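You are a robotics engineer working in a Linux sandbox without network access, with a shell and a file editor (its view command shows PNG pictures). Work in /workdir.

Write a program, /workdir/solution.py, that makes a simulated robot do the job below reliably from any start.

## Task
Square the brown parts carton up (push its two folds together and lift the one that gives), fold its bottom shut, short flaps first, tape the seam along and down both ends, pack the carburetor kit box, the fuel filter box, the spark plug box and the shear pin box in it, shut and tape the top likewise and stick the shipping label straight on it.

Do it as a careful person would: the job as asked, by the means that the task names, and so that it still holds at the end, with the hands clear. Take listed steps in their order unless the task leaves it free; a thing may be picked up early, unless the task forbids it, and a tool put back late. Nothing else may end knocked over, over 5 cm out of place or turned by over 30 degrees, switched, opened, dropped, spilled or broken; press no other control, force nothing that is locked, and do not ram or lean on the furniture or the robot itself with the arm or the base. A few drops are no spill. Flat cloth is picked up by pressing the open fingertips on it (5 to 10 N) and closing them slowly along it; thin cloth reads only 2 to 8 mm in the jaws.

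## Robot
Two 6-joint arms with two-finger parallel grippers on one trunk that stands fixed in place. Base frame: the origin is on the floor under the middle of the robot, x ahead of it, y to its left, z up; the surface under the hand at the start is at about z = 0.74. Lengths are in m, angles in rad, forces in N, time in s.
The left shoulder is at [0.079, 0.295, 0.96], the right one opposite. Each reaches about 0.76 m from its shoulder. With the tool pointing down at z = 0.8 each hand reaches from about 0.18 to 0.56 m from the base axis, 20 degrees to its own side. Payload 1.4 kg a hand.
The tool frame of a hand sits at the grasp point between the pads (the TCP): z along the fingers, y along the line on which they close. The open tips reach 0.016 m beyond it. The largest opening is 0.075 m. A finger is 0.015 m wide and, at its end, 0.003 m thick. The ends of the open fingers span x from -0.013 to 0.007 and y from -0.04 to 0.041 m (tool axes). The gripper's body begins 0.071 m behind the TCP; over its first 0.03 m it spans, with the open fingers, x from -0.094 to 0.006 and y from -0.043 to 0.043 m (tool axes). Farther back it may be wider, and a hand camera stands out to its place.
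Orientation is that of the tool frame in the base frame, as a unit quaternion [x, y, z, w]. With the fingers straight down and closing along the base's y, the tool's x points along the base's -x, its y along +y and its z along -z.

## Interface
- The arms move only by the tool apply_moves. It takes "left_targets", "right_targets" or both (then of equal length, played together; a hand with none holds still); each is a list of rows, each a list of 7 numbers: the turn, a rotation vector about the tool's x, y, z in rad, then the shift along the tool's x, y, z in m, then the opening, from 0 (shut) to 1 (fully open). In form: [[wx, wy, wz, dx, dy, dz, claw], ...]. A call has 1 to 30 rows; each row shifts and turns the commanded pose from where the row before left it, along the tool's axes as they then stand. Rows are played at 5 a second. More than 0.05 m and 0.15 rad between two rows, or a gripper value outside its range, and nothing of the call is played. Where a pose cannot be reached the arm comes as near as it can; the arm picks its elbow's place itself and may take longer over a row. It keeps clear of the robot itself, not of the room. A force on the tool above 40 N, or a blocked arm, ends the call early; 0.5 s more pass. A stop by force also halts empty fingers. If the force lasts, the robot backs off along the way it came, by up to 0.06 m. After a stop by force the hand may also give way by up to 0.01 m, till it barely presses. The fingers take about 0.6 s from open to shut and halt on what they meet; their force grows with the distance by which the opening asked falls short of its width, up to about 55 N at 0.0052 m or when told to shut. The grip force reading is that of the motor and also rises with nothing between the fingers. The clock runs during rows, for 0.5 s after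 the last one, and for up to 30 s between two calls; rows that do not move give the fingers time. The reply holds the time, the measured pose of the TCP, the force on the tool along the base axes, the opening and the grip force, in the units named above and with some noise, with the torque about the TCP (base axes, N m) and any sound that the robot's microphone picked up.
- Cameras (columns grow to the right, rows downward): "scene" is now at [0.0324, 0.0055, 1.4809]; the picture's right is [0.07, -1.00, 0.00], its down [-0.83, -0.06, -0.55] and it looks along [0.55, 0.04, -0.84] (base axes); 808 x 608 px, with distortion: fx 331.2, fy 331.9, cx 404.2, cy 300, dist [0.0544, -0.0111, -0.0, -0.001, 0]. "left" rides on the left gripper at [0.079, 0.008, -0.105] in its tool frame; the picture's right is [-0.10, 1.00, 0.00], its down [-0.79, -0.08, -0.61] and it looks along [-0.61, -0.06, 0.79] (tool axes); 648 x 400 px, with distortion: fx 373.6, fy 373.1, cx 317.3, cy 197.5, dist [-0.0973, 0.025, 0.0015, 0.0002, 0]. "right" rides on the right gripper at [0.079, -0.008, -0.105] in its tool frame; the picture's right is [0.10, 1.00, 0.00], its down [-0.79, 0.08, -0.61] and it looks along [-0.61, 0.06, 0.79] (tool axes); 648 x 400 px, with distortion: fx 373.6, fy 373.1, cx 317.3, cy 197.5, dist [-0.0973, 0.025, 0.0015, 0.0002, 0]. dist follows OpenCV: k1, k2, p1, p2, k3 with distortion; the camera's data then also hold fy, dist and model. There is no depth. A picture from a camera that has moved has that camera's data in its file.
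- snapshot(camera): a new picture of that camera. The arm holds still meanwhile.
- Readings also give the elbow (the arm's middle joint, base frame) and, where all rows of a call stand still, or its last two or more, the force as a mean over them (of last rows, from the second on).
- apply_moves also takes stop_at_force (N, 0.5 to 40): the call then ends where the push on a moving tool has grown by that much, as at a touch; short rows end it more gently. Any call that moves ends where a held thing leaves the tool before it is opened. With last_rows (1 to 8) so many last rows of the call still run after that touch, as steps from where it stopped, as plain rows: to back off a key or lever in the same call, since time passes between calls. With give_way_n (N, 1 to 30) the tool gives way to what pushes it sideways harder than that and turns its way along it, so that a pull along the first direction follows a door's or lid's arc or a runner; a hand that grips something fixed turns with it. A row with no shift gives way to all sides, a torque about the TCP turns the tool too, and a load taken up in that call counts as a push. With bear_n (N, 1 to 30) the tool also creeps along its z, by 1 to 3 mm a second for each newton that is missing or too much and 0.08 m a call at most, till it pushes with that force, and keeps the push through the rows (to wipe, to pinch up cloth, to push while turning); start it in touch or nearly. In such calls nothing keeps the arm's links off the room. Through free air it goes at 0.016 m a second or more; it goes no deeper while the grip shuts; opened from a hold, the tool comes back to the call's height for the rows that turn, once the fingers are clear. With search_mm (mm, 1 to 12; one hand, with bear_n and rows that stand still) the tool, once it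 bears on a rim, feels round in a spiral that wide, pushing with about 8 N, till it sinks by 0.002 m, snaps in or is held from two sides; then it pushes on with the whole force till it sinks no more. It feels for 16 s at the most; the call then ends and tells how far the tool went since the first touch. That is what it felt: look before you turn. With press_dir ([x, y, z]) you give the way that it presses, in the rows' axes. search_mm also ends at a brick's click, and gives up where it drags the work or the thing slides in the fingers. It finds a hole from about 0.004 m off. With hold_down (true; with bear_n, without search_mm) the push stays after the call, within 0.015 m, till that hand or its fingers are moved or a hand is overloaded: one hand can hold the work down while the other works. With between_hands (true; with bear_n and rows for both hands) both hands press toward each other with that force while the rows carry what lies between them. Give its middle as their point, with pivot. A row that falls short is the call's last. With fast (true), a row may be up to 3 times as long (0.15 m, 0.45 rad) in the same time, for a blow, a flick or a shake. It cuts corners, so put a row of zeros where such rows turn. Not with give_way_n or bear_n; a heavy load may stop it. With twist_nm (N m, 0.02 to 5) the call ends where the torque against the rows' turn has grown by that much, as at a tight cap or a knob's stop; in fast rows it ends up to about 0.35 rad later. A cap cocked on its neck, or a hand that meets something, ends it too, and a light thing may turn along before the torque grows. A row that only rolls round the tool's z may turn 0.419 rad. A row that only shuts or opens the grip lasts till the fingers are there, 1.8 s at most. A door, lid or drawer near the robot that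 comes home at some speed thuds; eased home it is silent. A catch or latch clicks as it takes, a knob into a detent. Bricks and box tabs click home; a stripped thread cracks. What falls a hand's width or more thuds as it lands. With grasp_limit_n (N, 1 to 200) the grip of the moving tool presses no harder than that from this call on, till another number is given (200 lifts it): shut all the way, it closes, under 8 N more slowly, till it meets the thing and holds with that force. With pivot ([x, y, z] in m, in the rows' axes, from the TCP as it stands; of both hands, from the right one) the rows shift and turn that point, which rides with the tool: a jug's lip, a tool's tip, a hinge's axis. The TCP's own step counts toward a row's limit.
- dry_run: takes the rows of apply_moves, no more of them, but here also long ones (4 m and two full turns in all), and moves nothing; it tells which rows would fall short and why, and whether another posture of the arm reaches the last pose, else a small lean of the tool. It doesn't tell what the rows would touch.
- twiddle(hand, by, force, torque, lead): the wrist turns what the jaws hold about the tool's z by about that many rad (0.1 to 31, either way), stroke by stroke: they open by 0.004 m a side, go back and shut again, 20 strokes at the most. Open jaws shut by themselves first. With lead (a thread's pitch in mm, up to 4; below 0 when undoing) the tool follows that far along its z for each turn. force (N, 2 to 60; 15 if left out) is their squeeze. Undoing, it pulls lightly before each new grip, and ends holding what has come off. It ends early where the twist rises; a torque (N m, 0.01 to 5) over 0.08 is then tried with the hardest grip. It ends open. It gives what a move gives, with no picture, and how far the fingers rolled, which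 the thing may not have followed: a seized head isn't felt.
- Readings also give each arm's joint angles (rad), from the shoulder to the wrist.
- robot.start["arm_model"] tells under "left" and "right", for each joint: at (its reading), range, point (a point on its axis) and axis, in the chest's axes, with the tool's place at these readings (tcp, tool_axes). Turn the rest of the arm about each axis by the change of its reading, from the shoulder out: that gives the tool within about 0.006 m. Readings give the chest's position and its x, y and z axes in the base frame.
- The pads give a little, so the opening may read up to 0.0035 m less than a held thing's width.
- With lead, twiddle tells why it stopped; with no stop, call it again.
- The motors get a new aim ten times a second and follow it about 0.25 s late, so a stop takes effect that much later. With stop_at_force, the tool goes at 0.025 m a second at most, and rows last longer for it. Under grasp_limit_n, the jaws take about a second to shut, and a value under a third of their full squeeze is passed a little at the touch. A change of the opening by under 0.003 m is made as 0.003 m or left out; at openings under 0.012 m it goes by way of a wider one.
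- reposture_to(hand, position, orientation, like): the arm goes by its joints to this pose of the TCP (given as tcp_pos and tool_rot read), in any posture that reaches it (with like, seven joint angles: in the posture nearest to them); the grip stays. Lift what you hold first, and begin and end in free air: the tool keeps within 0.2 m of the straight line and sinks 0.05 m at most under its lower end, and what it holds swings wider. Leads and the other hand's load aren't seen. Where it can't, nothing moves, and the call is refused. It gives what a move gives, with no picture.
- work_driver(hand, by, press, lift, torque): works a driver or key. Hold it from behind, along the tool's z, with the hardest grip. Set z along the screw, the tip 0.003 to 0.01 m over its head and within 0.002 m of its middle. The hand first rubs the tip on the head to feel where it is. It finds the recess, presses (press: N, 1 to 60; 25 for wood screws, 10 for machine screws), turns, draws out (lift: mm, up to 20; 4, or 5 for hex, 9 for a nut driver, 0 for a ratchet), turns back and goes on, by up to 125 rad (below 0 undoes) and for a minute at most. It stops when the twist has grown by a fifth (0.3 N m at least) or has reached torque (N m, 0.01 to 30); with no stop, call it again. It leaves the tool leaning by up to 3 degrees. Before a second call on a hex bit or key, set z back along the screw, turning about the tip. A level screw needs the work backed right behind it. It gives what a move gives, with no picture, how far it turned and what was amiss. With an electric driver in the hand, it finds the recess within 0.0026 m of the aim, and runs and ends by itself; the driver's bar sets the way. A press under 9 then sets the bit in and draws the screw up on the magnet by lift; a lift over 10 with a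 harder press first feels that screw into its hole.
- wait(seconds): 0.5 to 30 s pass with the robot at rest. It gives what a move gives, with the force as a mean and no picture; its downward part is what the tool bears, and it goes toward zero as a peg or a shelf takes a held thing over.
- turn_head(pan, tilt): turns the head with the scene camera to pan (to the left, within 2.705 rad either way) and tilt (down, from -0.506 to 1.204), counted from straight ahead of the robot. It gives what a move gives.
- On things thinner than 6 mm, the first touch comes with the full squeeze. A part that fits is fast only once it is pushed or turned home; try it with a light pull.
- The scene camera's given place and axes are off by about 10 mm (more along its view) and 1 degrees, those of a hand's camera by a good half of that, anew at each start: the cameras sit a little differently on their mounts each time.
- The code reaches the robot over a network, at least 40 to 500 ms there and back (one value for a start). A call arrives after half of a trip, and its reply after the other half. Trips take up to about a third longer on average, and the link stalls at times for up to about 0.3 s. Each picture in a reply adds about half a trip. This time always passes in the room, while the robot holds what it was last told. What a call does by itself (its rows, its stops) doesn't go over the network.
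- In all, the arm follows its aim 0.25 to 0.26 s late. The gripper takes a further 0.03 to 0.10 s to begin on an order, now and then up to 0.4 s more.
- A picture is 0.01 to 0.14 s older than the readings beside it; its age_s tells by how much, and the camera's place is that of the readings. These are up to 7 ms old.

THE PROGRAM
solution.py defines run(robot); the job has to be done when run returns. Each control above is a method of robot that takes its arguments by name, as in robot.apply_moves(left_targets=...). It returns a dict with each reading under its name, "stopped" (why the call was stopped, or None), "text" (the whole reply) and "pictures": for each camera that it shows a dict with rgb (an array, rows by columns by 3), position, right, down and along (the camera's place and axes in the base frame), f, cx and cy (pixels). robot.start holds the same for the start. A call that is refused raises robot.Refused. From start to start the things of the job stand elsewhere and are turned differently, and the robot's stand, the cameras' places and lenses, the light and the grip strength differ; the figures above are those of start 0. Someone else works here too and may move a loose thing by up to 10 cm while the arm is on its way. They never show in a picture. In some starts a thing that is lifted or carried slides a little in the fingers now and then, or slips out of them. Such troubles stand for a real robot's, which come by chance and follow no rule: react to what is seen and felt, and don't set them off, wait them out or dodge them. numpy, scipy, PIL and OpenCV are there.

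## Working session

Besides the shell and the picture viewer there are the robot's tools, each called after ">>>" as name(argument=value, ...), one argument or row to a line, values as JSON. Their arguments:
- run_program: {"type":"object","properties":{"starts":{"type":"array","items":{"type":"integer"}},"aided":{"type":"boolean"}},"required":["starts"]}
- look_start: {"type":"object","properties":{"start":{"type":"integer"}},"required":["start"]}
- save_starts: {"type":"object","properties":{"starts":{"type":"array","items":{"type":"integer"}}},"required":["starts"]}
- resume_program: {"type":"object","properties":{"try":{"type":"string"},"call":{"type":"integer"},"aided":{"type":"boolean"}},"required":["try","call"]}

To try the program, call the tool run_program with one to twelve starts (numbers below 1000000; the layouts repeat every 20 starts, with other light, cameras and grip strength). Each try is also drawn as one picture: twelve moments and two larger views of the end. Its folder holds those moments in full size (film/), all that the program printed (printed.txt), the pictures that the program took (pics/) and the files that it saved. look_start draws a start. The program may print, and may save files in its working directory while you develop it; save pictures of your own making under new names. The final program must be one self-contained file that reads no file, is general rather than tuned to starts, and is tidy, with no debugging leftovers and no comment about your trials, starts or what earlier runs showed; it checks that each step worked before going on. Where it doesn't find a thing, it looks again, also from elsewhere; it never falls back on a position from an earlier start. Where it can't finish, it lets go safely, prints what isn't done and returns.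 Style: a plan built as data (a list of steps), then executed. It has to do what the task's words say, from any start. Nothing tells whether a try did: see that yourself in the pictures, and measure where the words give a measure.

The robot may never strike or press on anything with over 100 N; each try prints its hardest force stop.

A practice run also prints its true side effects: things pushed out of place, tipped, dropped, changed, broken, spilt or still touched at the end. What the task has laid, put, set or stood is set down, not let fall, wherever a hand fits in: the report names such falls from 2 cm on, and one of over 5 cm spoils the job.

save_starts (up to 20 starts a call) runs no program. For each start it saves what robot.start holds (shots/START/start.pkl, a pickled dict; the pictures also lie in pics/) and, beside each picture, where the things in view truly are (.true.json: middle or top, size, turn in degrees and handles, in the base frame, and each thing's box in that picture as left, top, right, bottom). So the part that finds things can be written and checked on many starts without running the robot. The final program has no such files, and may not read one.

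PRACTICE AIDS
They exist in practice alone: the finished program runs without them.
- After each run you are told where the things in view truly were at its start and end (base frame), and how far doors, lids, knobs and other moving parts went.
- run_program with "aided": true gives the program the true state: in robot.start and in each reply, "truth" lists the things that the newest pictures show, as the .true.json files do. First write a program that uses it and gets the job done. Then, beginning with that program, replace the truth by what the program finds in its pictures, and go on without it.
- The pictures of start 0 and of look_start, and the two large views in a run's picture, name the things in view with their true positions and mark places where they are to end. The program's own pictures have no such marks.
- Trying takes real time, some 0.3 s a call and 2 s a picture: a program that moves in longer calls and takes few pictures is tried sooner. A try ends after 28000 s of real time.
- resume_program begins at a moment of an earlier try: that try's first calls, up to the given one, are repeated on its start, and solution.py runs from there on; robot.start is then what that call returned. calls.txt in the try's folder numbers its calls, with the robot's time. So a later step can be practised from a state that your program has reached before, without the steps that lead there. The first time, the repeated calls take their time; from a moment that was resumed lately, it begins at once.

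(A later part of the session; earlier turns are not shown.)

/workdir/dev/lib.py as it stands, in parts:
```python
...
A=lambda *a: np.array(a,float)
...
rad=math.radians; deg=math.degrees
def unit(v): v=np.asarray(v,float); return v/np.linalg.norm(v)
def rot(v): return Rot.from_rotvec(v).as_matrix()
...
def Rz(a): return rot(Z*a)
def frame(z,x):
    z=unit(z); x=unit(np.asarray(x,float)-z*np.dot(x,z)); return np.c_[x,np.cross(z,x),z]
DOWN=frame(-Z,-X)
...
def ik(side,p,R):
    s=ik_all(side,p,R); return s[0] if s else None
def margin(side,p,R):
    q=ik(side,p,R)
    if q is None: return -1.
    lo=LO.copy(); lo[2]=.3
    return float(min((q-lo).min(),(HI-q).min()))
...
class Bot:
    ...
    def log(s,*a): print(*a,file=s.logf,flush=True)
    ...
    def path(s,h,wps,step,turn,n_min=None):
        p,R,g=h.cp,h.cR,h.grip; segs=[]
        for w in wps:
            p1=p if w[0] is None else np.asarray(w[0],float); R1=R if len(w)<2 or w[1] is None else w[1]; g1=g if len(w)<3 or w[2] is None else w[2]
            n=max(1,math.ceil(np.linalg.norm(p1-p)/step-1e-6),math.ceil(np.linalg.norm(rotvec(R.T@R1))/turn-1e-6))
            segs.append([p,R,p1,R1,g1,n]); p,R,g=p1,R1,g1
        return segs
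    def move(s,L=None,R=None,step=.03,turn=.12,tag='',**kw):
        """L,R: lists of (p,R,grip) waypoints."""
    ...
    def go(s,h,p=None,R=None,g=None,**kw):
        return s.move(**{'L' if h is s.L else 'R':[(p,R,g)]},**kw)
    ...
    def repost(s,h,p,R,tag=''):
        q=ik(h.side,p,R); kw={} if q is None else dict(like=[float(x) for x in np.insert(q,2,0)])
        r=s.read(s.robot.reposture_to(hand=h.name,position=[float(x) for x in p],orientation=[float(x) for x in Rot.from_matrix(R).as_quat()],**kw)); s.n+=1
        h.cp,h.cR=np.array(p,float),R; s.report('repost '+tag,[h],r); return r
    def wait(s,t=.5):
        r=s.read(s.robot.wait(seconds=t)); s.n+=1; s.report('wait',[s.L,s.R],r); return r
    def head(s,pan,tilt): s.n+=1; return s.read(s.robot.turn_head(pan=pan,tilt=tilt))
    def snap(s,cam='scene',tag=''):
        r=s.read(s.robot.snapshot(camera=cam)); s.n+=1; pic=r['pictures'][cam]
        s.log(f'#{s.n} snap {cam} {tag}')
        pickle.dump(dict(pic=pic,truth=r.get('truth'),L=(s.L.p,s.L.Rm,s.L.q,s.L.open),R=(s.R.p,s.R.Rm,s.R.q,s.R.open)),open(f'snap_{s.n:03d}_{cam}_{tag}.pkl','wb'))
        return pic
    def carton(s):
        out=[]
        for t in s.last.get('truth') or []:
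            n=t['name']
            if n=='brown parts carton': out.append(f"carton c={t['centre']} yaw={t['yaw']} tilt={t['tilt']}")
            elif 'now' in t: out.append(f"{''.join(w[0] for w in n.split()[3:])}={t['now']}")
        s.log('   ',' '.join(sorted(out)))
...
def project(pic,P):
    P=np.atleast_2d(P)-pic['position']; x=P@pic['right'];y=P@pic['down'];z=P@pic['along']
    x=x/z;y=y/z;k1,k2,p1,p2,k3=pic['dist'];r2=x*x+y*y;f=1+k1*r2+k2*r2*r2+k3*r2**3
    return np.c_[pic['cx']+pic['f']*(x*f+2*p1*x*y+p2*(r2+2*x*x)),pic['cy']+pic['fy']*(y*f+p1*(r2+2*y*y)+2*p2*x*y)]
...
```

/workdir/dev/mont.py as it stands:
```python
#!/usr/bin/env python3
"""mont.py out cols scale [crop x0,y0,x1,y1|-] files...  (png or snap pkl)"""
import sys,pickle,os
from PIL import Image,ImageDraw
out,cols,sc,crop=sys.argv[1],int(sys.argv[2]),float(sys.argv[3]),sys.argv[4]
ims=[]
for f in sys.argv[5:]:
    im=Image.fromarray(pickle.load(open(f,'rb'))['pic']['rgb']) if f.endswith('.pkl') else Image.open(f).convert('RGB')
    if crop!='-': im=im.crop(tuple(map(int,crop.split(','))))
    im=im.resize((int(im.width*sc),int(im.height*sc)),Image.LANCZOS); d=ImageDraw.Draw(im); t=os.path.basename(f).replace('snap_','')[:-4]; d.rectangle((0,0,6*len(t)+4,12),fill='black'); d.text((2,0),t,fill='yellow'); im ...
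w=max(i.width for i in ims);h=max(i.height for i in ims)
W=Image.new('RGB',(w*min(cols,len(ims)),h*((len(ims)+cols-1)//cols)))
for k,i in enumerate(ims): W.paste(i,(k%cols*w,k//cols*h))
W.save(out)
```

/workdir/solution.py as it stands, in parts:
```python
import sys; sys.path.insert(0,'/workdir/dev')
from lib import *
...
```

View /workdir/pics/a.png

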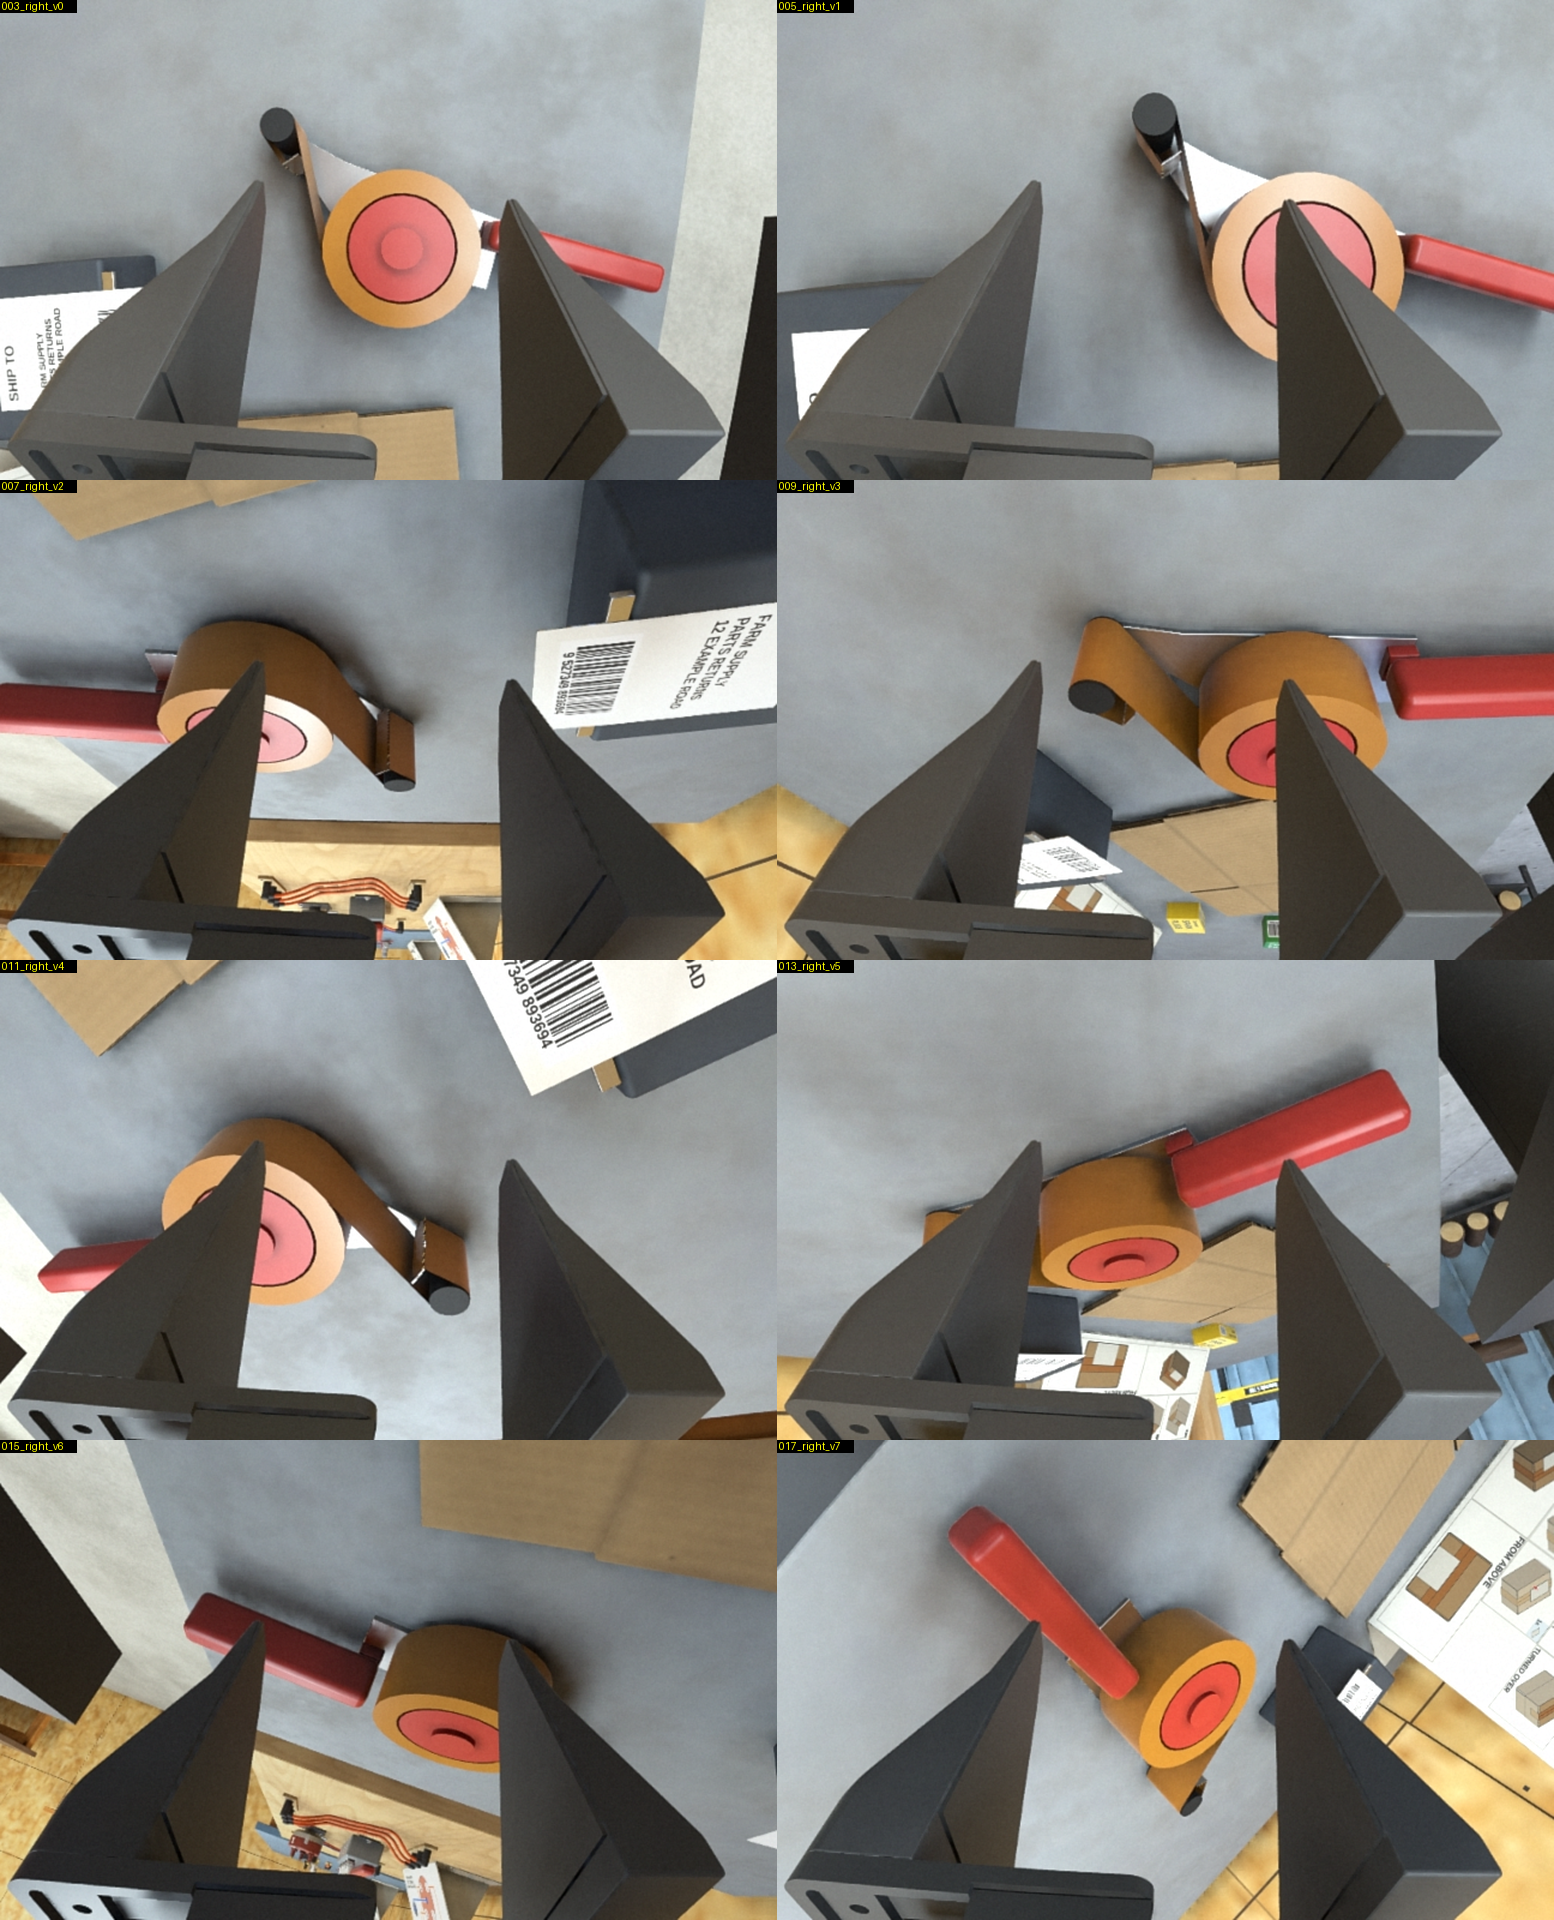

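```bash
cd /workdir && cat > dev/ortho.py <<'E'
#!/usr/bin/env python3
import sys; sys.path.insert(0,'/workdir/dev')
from lib import *
def ortho(pic,c,half,z,res=.0005,grid=.02):
    """top view: up = +x, left = +y"""
    nx,ny=int(2*half[0]/res),int(2*half[1]/res)
    xs=c[0]+half[0]-res*np.arange(nx); ys=c[1]+half[1]-res*np.arange(ny)
    P=np.stack(np.broadcast_arrays(xs[:,None],ys[None,:],z),-1).reshape(-1,3)
    uv=project(pic,P).reshape(nx,ny,2).astype(np.float32)
    im=cv2.remap(pic['rgb'],uv[...,0],uv[...,1],cv2.INTER_CUBIC)
    if grid:
        o=im.copy()
        for x in np.arange(math.ceil(xs[-1]/grid),xs[0]/grid)*grid:
            r=int(round((xs[0]-x)/res)); cv2.line(o,(0,r),(ny,r),(0,255,255),1)
        for y in np.arange(math.ceil(ys[-1]/grid),ys[0]/grid)*grid:
            r=int(round((ys[0]-y)/res)); cv2.line(o,(r,0),(r,nx),(0,255,255),1)
        im=cv2.addWeighted(im,.7,o,.3,0)
        for x in np.arange(math.ceil(xs[-1]/grid),xs[0]/grid)*grid: cv2.putText(im,f'{x:.2f}',(0,int((xs[0]-x)/res)),0,.35,(255,255,0),1)
        for y in np.arange(math.ceil(ys[-1]/grid),ys[0]/grid)*grid: cv2.putText(im,f'{y:.2f}',(int((ys[0]-y)/res)-15,10),0,.3,(255,255,0),1)
    return im
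def save(im,f): cv2.imwrite(f,im[...,::-1])
def load(f): return pickle.load(open(f,'rb'))
E
python3 - <<'E'
import sys; sys.path.insert(0,'/workdir/dev')
from ortho import *
p=load('/workdir/runs/004_start0/snap_003_right_v0.pkl')['pic']
p1=load('/workdir/runs/004_start0/snap_005_right_v1.pkl')['pic']
p2=load('/workdir/runs/004_start0/snap_018_scene_.pkl')['pic'] if os.path.exists('/workdir/runs/004_start0/snap_018_scene_.pkl') else load('/workdir/runs/004_start0/snap_020_scene_.pkl')['pic']
a=ortho(p,(.39,-.38),(.18,.09),.795,.0004); b=ortho(p2,(.39,-.38),(.18,.09),.795,.0004)
c=cv2.resize(p1['rgb'][60:210,280:400],None,fx=6,fy=6,interpolation=cv2.INTER_CUBIC)
save(np.hstack([a[:900],b[:900],c[:900]]),'/workdir/pics/a.png')
E
```

```text
Traceback (most recent call last):
  File "<stdin>", line 8, in <module>
    return _nx.concatenate(arrs, 1, dtype=dtype, casting=casting)
           ~~~~~~~~~~~~~~~^^^^^^^^^^^^^^^^^^^^^^^^^^^^^^^^^^^^^^^
ValueError: all the input array dimensions except for the concatenation axis must match exactly, but along dimension 0, the array at index 0 has size 899 and the array at index 2 has size 900
```

View /workdir/pics/a.png

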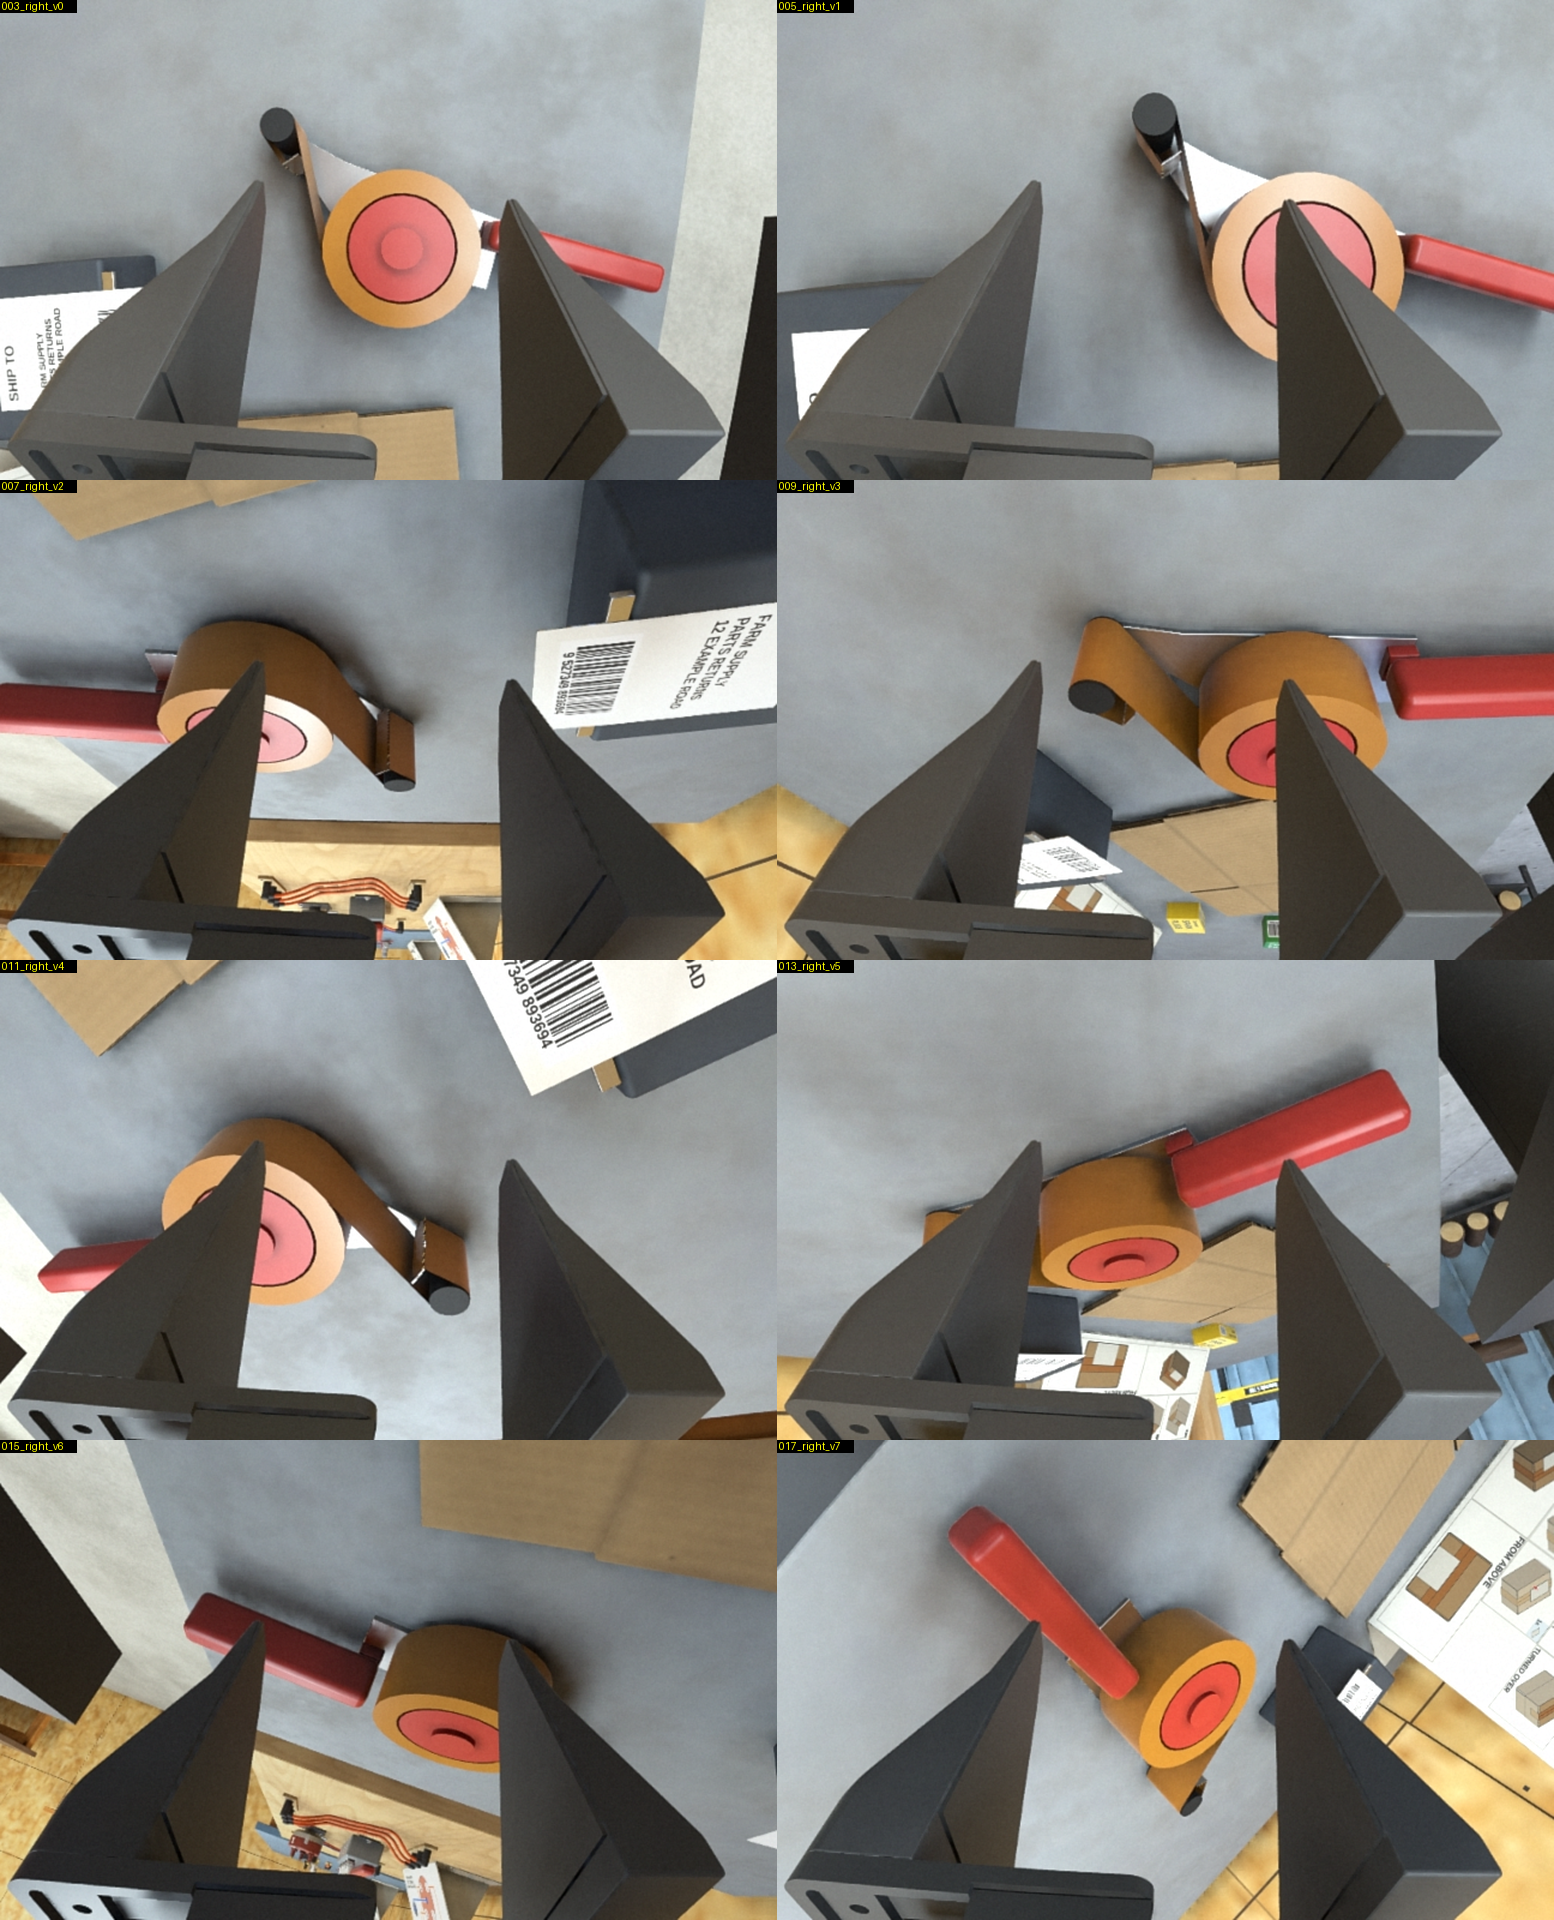

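```bash
cd /workdir && python3 - <<'E'
import sys,glob; sys.path.insert(0,'/workdir/dev')
from ortho import *
p=load('/workdir/runs/004_start0/snap_003_right_v0.pkl')['pic']
p1=load('/workdir/runs/004_start0/snap_005_right_v1.pkl')['pic']
p2=load(glob.glob('/workdir/runs/004_start0/snap_*scene*')[0])['pic']
a=ortho(p,(.39,-.38),(.18,.09),.795,.0004); b=ortho(p2,(.39,-.38),(.18,.09),.795,.0004)
c=cv2.resize(p1['rgb'][60:210,280:400],None,fx=6,fy=6,interpolation=cv2.INTER_CUBIC)
save(np.hstack([a[:890],b[:890],c[:890]]),'/workdir/pics/b.png')
E
```

```text
(no output)
```

View /workdir/pics/b.png

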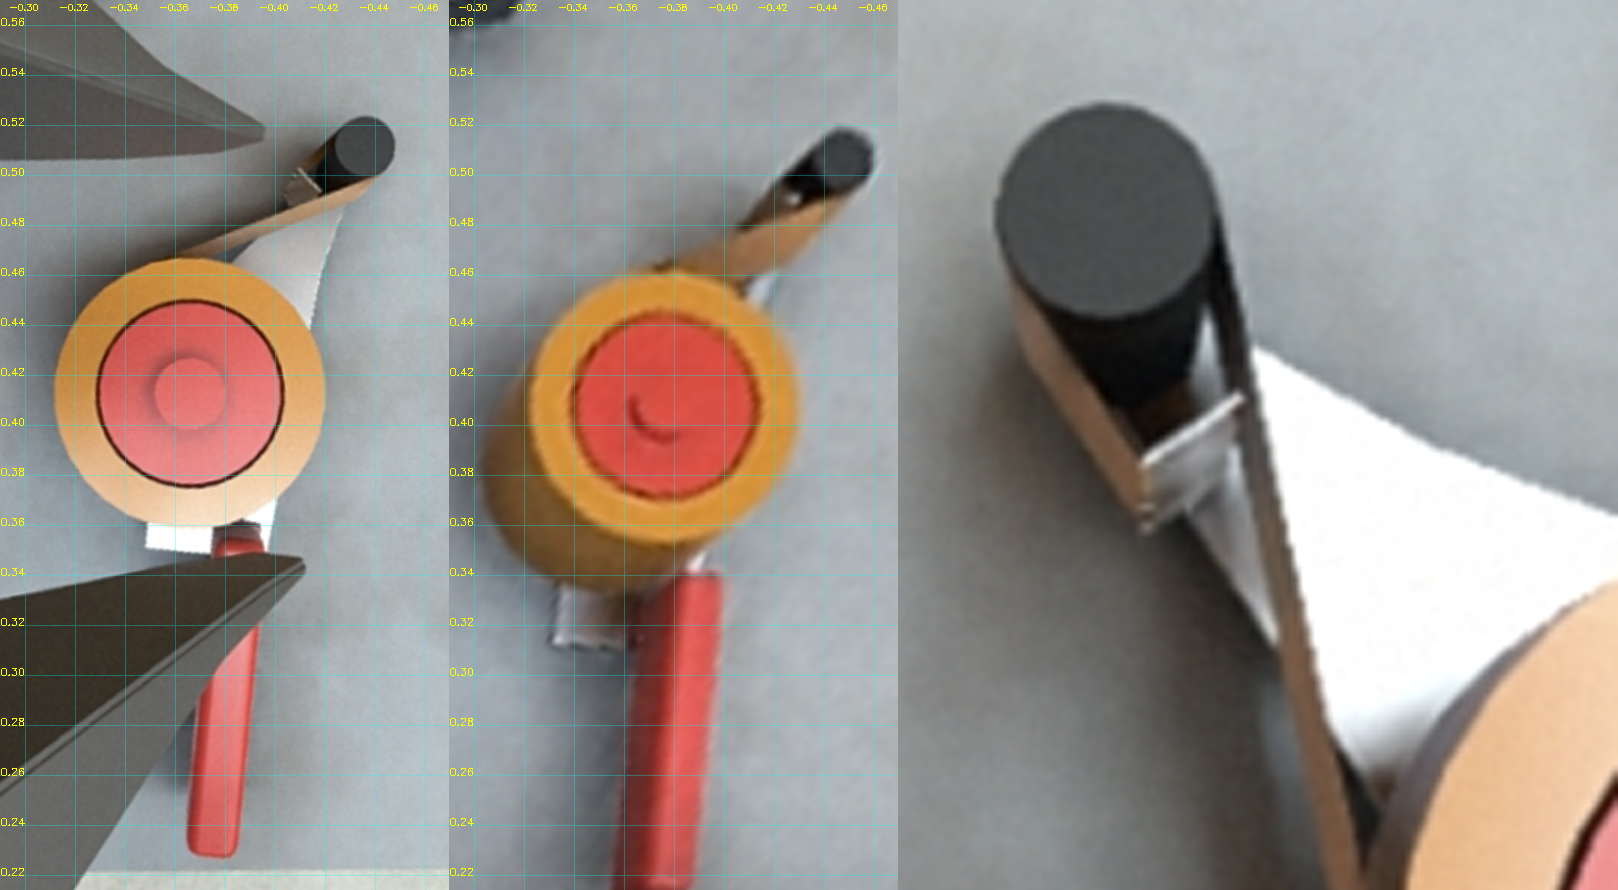

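```bash
cd /workdir
cat > solution.py <<'E'
import sys; sys.path.insert(0,'/workdir/dev')
from lib import *
def run(robot):
    b=Bot(robot); L,R=b.L,b.R
    b.repost(L,A(.15,.6,1.0),Rz(.8)@frame(A(.3,0,-1),-X))
    b.head(0,.9)
    v=unit(A(.62,0,-.78)); P=A(.03,0,1.48)+v*.42+A(0,.06,0)
    for i,(x,g) in enumerate([(-np.cross(Y,v),1),(-np.cross(Y,v),0),(v,1),(v,0),(-v,0)]):
        Rr=frame(Y,x); b.log(margin(-1,P,Rr))
        if margin(-1,P,Rr)<0: continue
        b.repost(R,P,Rr); b.go(R,g=g); b.snap('scene',f'g{i}')
    b.repost(R,A(.15,-.6,1.0),Rz(-.8)@frame(A(.3,0,-1),-X))
    b.head(0,1.1); b.snap('scene','all')
E
python3 - <<'E'
import sys; sys.path.insert(0,'/workdir/dev')
from lib import *
v=unit(A(.62,0,-.78)); P=A(.03,0,1.48)+v*.42+A(0,.06,0)
for x in (-np.cross(Y,v),np.cross(Y,v),v,-v): print(P,x,margin(-1,P,frame(Y,x)),ik(-1,P,frame(Y,x)))
print(margin(1,A(.15,.6,1.0),Rz(.8)@frame(A(.3,0,-1),-X)))
E
```

```text
[0.2913 0.06   1.1512] [ 0.7828 -0.      0.6222] -0.1834024830486367 [ 0.7772 -0.196   2.3936 -0.6268  0.7772 -2.2424]
[0.2913 0.06   1.1512] [-0.7828  0.     -0.6222] 0.5947812406919195 [ 0.6298 -0.0504  2.041  -0.4198  0.6298  0.8992]
[0.2913 0.06   1.1512] [ 0.6222  0.     -0.7828] 0.7245936692030964 [ 0.7596 -0.2413  2.1742 -0.3622  0.7596 -0.6716]
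[0.2913 0.06   1.1512] [-0.6222 -0.      0.7828] -0.41098649733605264 [ 0.6427  0.0033  2.2467 -0.6792  0.6427  2.47  ]
0.38481063880114563
```

```bash
cd /workdir && sed -i 's/\[(-np.cross(Y,v),1),(-np.cross(Y,v),0),(v,1),(v,0),(-v,0)\]/[(np.cross(Y,v),1),(np.cross(Y,v),0),(v,1),(v,0)]/' solution.py
```

```text
(no output)
```

>>> run_program(
  starts=[8],
)

```text
start 8: the program ran to its end; ended at 16 s after 17 calls; force stops 0; side effects: none; picture: runs/005_start8/film.png
truly, at the start (base frame, m): brown parts carton middle [0.43, 0.015, 0.742], turned -90.0 degrees; carburetor kit box middle [0.516, 0.378, 0.757], turned -5.0 degrees; brown parts carton inside top [0.383, 0.015, 0.818], turned -90.0 degrees; fuel filter box middle [0.53, 0.284, 0.761], turned -42.0 degrees; spark plug box middle [0.313, 0.286, 0.753], turned 172.0 degrees; shear pin box middle [0.327, 0.404, 0.755], turned -26.0 degrees; shipping label middle [0.6, -0.305, 0.815], turned -90.0 degrees; brown parts carton back bottom flap middle [0.339, -0.135, 0.751], turned to 0.0 degrees (shut 90.0, open 0.0); brown parts carton front bottom flap middle [0.339, 0.015, 0.742], turned to 0.0 degrees (shut 90.0, open 0.0); brown parts carton left bottom flap middle [0.343, 0.045, 0.748], turned to 0.0 degrees (shut 90.0, open 0.0); brown parts carton back wall middle [0.43, -0.135, 0.751], turned to 178.0 degrees (shut 90.0, open 0.0); brown parts carton left wall middle [0.43, 0.045, 0.748], turned to 2.0 degrees (shut 90.0, open 0.0); brown parts carton left top flap middle [0.517, 0.045, 0.748], turned to 0.0 degrees (shut 90.0, open 0.0); brown parts carton back top flap middle [0.521, -0.135, 0.751], turned to 0.0 degrees (shut 90.0, open 0.0); brown parts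 carton front top flap middle [0.521, 0.015, 0.742], turned to 0.0 degrees (shut 90.0, open 0.0)
truly, at the end (base frame, m): brown parts carton middle [0.43, 0.015, 0.742], turned -90.0 degrees; carburetor kit box middle [0.516, 0.378, 0.757], turned -5.0 degrees; brown parts carton inside top [0.383, 0.015, 0.818], turned -90.0 degrees; fuel filter box middle [0.53, 0.284, 0.761], turned -42.0 degrees; spark plug box middle [0.313, 0.286, 0.753], turned 172.0 degrees; shear pin box middle [0.327, 0.404, 0.755], turned -26.0 degrees; shipping label middle [0.6, -0.305, 0.815], turned -90.0 degrees; red tape gun middle [0.439, -0.441, 0.769], turned 2.0 degrees
truly, parts that move: brown parts carton back bottom flap turns from 90 (shut) to 0 (open) degrees: 0 at the start, 0 to 0 on the way, 0 at the end; brown parts carton front bottom flap turns from 90 (shut) to 0 (open) degrees: 0 at the start, 0 to 0 on the way, 0 at the end; brown parts carton left bottom flap turns from 90 (shut) to 0 (open) degrees: 0 at the start, 0 to 0 on the way, 0 at the end; brown parts carton back wall turns from 90 (shut) to 0 (open) degrees: 178 at the start, 178 to 178 on the way, 178 at the end; brown parts carton left wall turns from 90 (shut) to 0 (open) degrees: 2 at the start, 2 to 2 on the way, 2 at the end; brown parts carton left top flap turns from 90 (shut) to 0 (open) degrees: 0 at the start, 0 to 0 on the way, 0 at the end; brown parts carton back top flap turns from 90 (shut) to 0 (open) degrees: 0 at the start, 0 to 0 on the way, 0 at the end; brown parts carton front top flap turns from 90 (shut) to 0 (open) degrees: 0 at the start, 0 to 0 on the way, 0 at the end
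```

```bash
cd /workdir && python3 - <<'E'
import sys,glob; sys.path.insert(0,'/workdir/dev')
from ortho import *
ims=[]
for k,f in enumerate(sorted(glob.glob('runs/005_start8/snap*_g*.pkl'))):
    d=load(f); p,R,q,o=d['R']; pic=dict(d['pic'])
    # frame: 'x'=tool x (k<2) or tool y ; 'y'= tool z
    e1=R[:,0] if k<2 else R[:,1]; M=np.c_[e1,R[:,2],np.cross(e1,R[:,2])]
    pic['position']=M.T@(pic['position']-p)
    for n in('right','down','along'): pic[n]=M.T@pic[n]
    ims.append(ortho(pic,(0,-.11),(.125,.15),0,.0004))
save(np.vstack([np.hstack(ims[:2]),np.hstack(ims[2:])]),'pics/b.png')
E
```

```text
(no output)
```

View /workdir/pics/b.png

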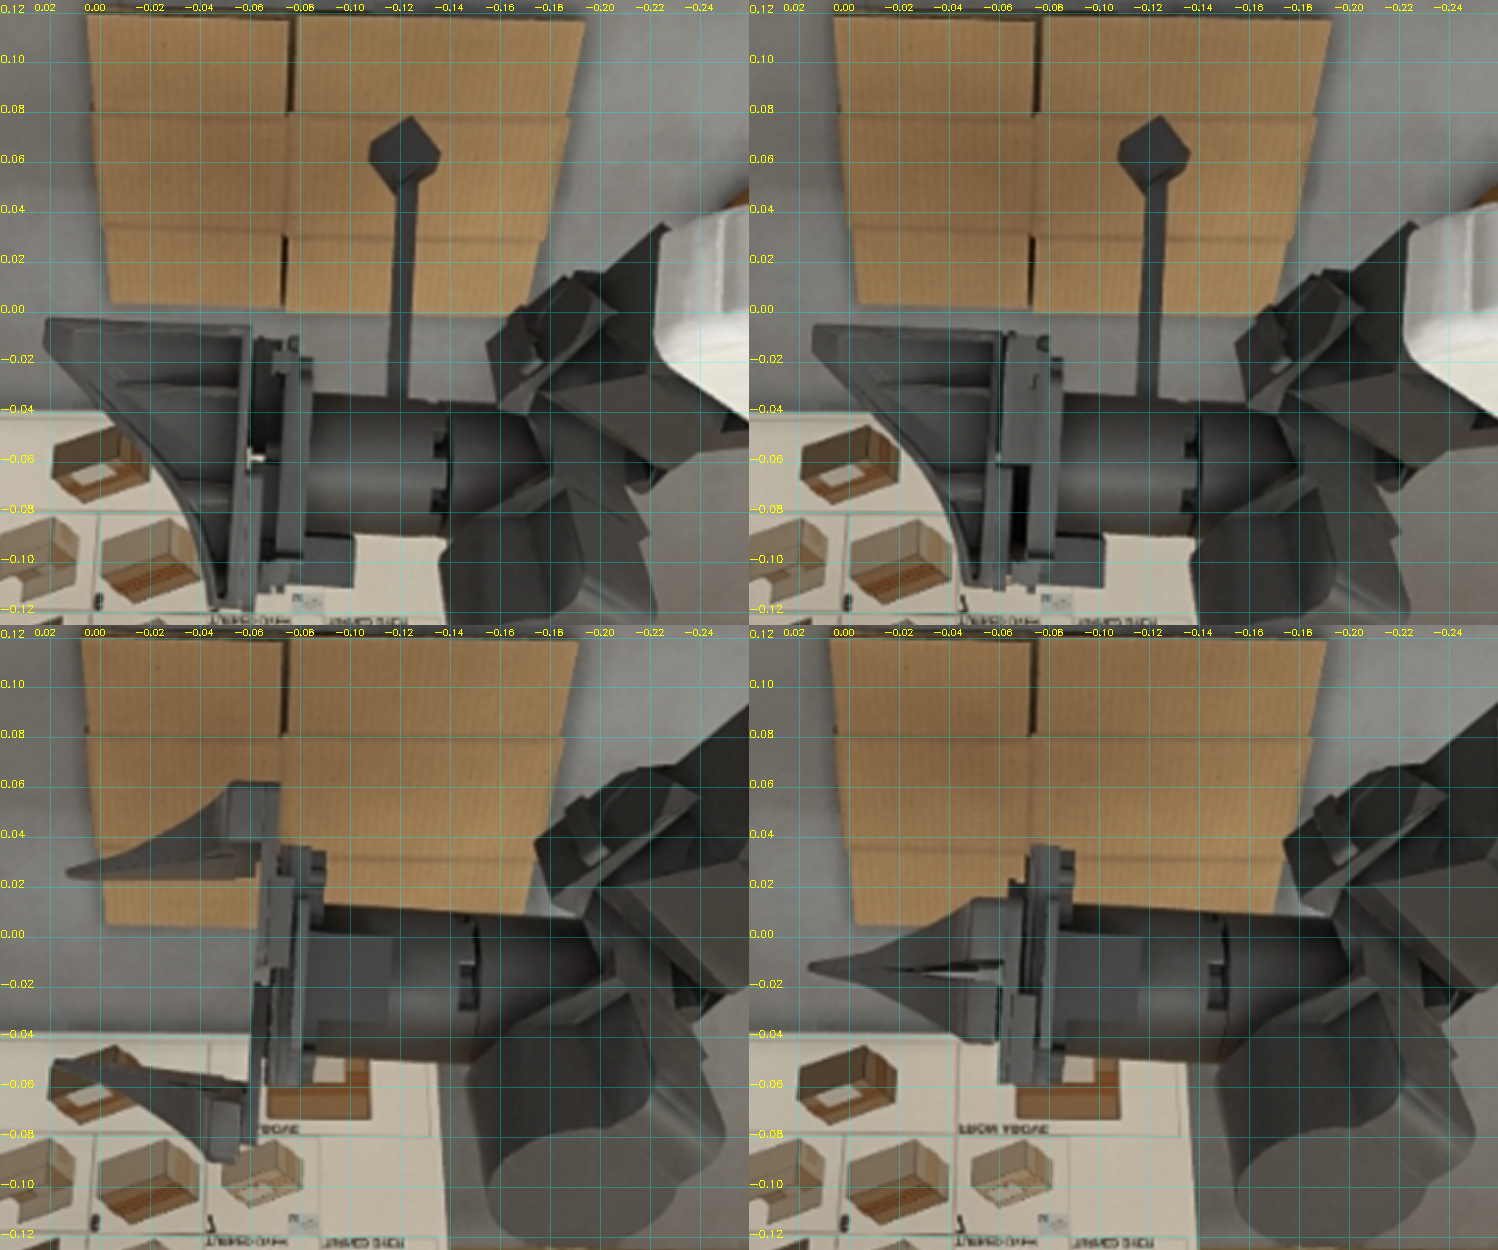

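```bash
cd /workdir
cat > solution.py <<'E'
import sys; sys.path.insert(0,'/workdir/dev')
from lib import *
def tipto(P,R): return np.asarray(P)-R[:,2]*.016
def run(robot):
    b=Bot(robot); L,R=b.L,b.R
    c=A(*b.truth['carton']['centre']); yaw=rad(b.truth['carton']['yaw']+90); C=Rz(yaw); c[2]=.74
    W=lambda bb,a,z: c+C@A(bb,a,z)
    RL=C@rot(X*rad(-25))@DOWN; RR=C@rot(X*rad(45))@DOWN
    b.log(RL[:,2],RR[:,2])
    b.head(0,1.1)
    b.move(L=[(tipto(W(0,.125,.1),RL),RL,0),(tipto(W(0,.125,.02),RL),RL,0)],R=[(tipto(W(0,-.275,.15),RR),RR,0),(tipto(W(0,-.275,.02),RR),RR,0)])
    for h in (L,R):
        b.go(h,h.cp-Z*.035,step=.004,stop_at_force=6,tag='touch'); b.log('tip',h.p+h.Rm[:,2]*.016)
    b.snap('scene'); b.carton()
    zl=(L.p+L.Rm[:,2]*.016)[2]-.74; zr=(R.p+R.Rm[:,2]*.016)[2]-.74
    b.move(L=[(tipto(W(0,.106,zl+.001),RL),RL,0)],R=[(tipto(W(0,-.256,zr+.001),RR),RR,0)],step=.005); b.carton()
    for k in range(4):
        b.go(R,R.cp+C@Y*.004); b.carton()
    b.snap('scene')
    for al in range(10,111,10):
        a=rad(al)
        b.go(R,tipto(W(0,-.105+.01-.145*math.cos(a),zr+.14*math.sin(a)),RR),step=.01); b.carton()
        if al%30==0: b.snap('scene')
    b.snap('scene')
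    b.go(R,R.cp+A(0,-.08,.02),step=.01); b.carton()
    b.wait(2);b.carton()
    b.snap('scene')
    b.wait(10);b.carton()
E
```

```text
(no output)
```

>>> run_program(
  starts=[8],
  aided=true,
)

```text
start 8: the program ran to its end; ended at 43 s after 30 calls; force stops 0; side effects: none; picture: runs/006_start8/film.png
truly, at the start (base frame, m): brown parts carton middle [0.43, 0.015, 0.742], turned -90.0 degrees; carburetor kit box middle [0.516, 0.378, 0.757], turned -5.0 degrees; brown parts carton inside top [0.383, 0.015, 0.818], turned -90.0 degrees; fuel filter box middle [0.53, 0.284, 0.761], turned -42.0 degrees; spark plug box middle [0.313, 0.286, 0.753], turned 172.0 degrees; shear pin box middle [0.327, 0.404, 0.755], turned -26.0 degrees; shipping label middle [0.6, -0.305, 0.815], turned -90.0 degrees; brown parts carton back bottom flap middle [0.339, -0.135, 0.751], turned to 0.0 degrees (shut 90.0, open 0.0); brown parts carton front bottom flap middle [0.339, 0.015, 0.742], turned to 0.0 degrees (shut 90.0, open 0.0); brown parts carton left bottom flap middle [0.343, 0.045, 0.748], turned to 0.0 degrees (shut 90.0, open 0.0); brown parts carton back wall middle [0.43, -0.135, 0.751], turned to 178.0 degrees (shut 90.0, open 0.0); brown parts carton left wall middle [0.43, 0.045, 0.748], turned to 2.0 degrees (shut 90.0, open 0.0); brown parts carton left top flap middle [0.517, 0.045, 0.748], turned to 0.0 degrees (shut 90.0, open 0.0); brown parts carton back top flap middle [0.521, -0.135, 0.751], turned to 0.0 degrees (shut 90.0, open 0.0); brown parts carton front top flap middle [0.521, 0.015, 0.742], turned to 0.0 degrees (shut 90.0, open 0.0)
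truly, at the end (base frame, m): brown parts carton middle [0.43, 0.015, 0.742], turned -90.0 degrees; carburetor kit box middle [0.516, 0.378, 0.757], turned -5.0 degrees; brown parts carton inside top [0.383, 0.015, 0.818], turned -90.0 degrees; fuel filter box middle [0.53, 0.284, 0.761], turned -42.0 degrees; spark plug box middle [0.313, 0.286, 0.753], turned 172.0 degrees; shear pin box middle [0.327, 0.404, 0.755], turned -26.0 degrees; shipping label middle [0.6, -0.305, 0.815], turned -90.0 degrees; brown parts carton left wall middle [0.43, 0.045, 0.748], turned to 2.0 degrees (shut 90.0, open 0.0); brown parts carton left top flap middle [0.517, 0.045, 0.748], turned to 0.0 degrees (shut 90.0, open 0.0); brown parts carton left bottom flap middle [0.343, 0.045, 0.748], turned to 0.0 degrees (shut 90.0, open 0.0); brown parts carton front top flap middle [0.521, 0.015, 0.742], turned to 0.0 degrees (shut 90.0, open 0.0); brown parts carton front bottom flap middle [0.339, 0.015, 0.742], turned to 0.0 degrees (shut 90.0, open 0.0); brown parts carton back wall middle [0.43, -0.135, 0.751], turned to 178.0 degrees (shut 90.0, open 0.0); brown parts carton back top flap middle [0.521, -0.135, 0.751], turned to 0.0 degrees (shut 90.0, open 0.0); brown parts carton back bottom flap middle [0.339, -0.135, 0.751], turned to 0.0 degrees (shut 90.0, open 0.0); label feeder middle [0.626, -0.305, 0.777], turned -90.0 degrees
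truly, parts that move: brown parts carton back bottom flap turns from 90 (shut) to 0 (open) degrees: 0 at the start, 0 to 0 on the way, 0 at the end; brown parts carton front bottom flap turns from 90 (shut) to 0 (open) degrees: 0 at the start, 0 to 0 on the way, 0 at the end; brown parts carton left bottom flap turns from 90 (shut) to 0 (open) degrees: 0 at the start, 0 to 0 on the way, 0 at the end; brown parts carton back wall turns from 90 (shut) to 0 (open) degrees: 178 at the start, 178 to 178 on the way, 178 at the end; brown parts carton left wall turns from 90 (shut) to 0 (open) degrees: 2 at the start, 2 to 2 on the way, 2 at the end; brown parts carton left top flap turns from 90 (shut) to 0 (open) degrees: 0 at the start, 0 to 0 on the way, 0 at the end; brown parts carton back top flap turns from 90 (shut) to 0 (open) degrees: 0 at the start, 0 to 0 on the way, 0 at the end; brown parts carton front top flap turns from 90 (shut) to 0 (open) degrees: 0 at the start, 0 to 0 on the way, 0 at the end
```

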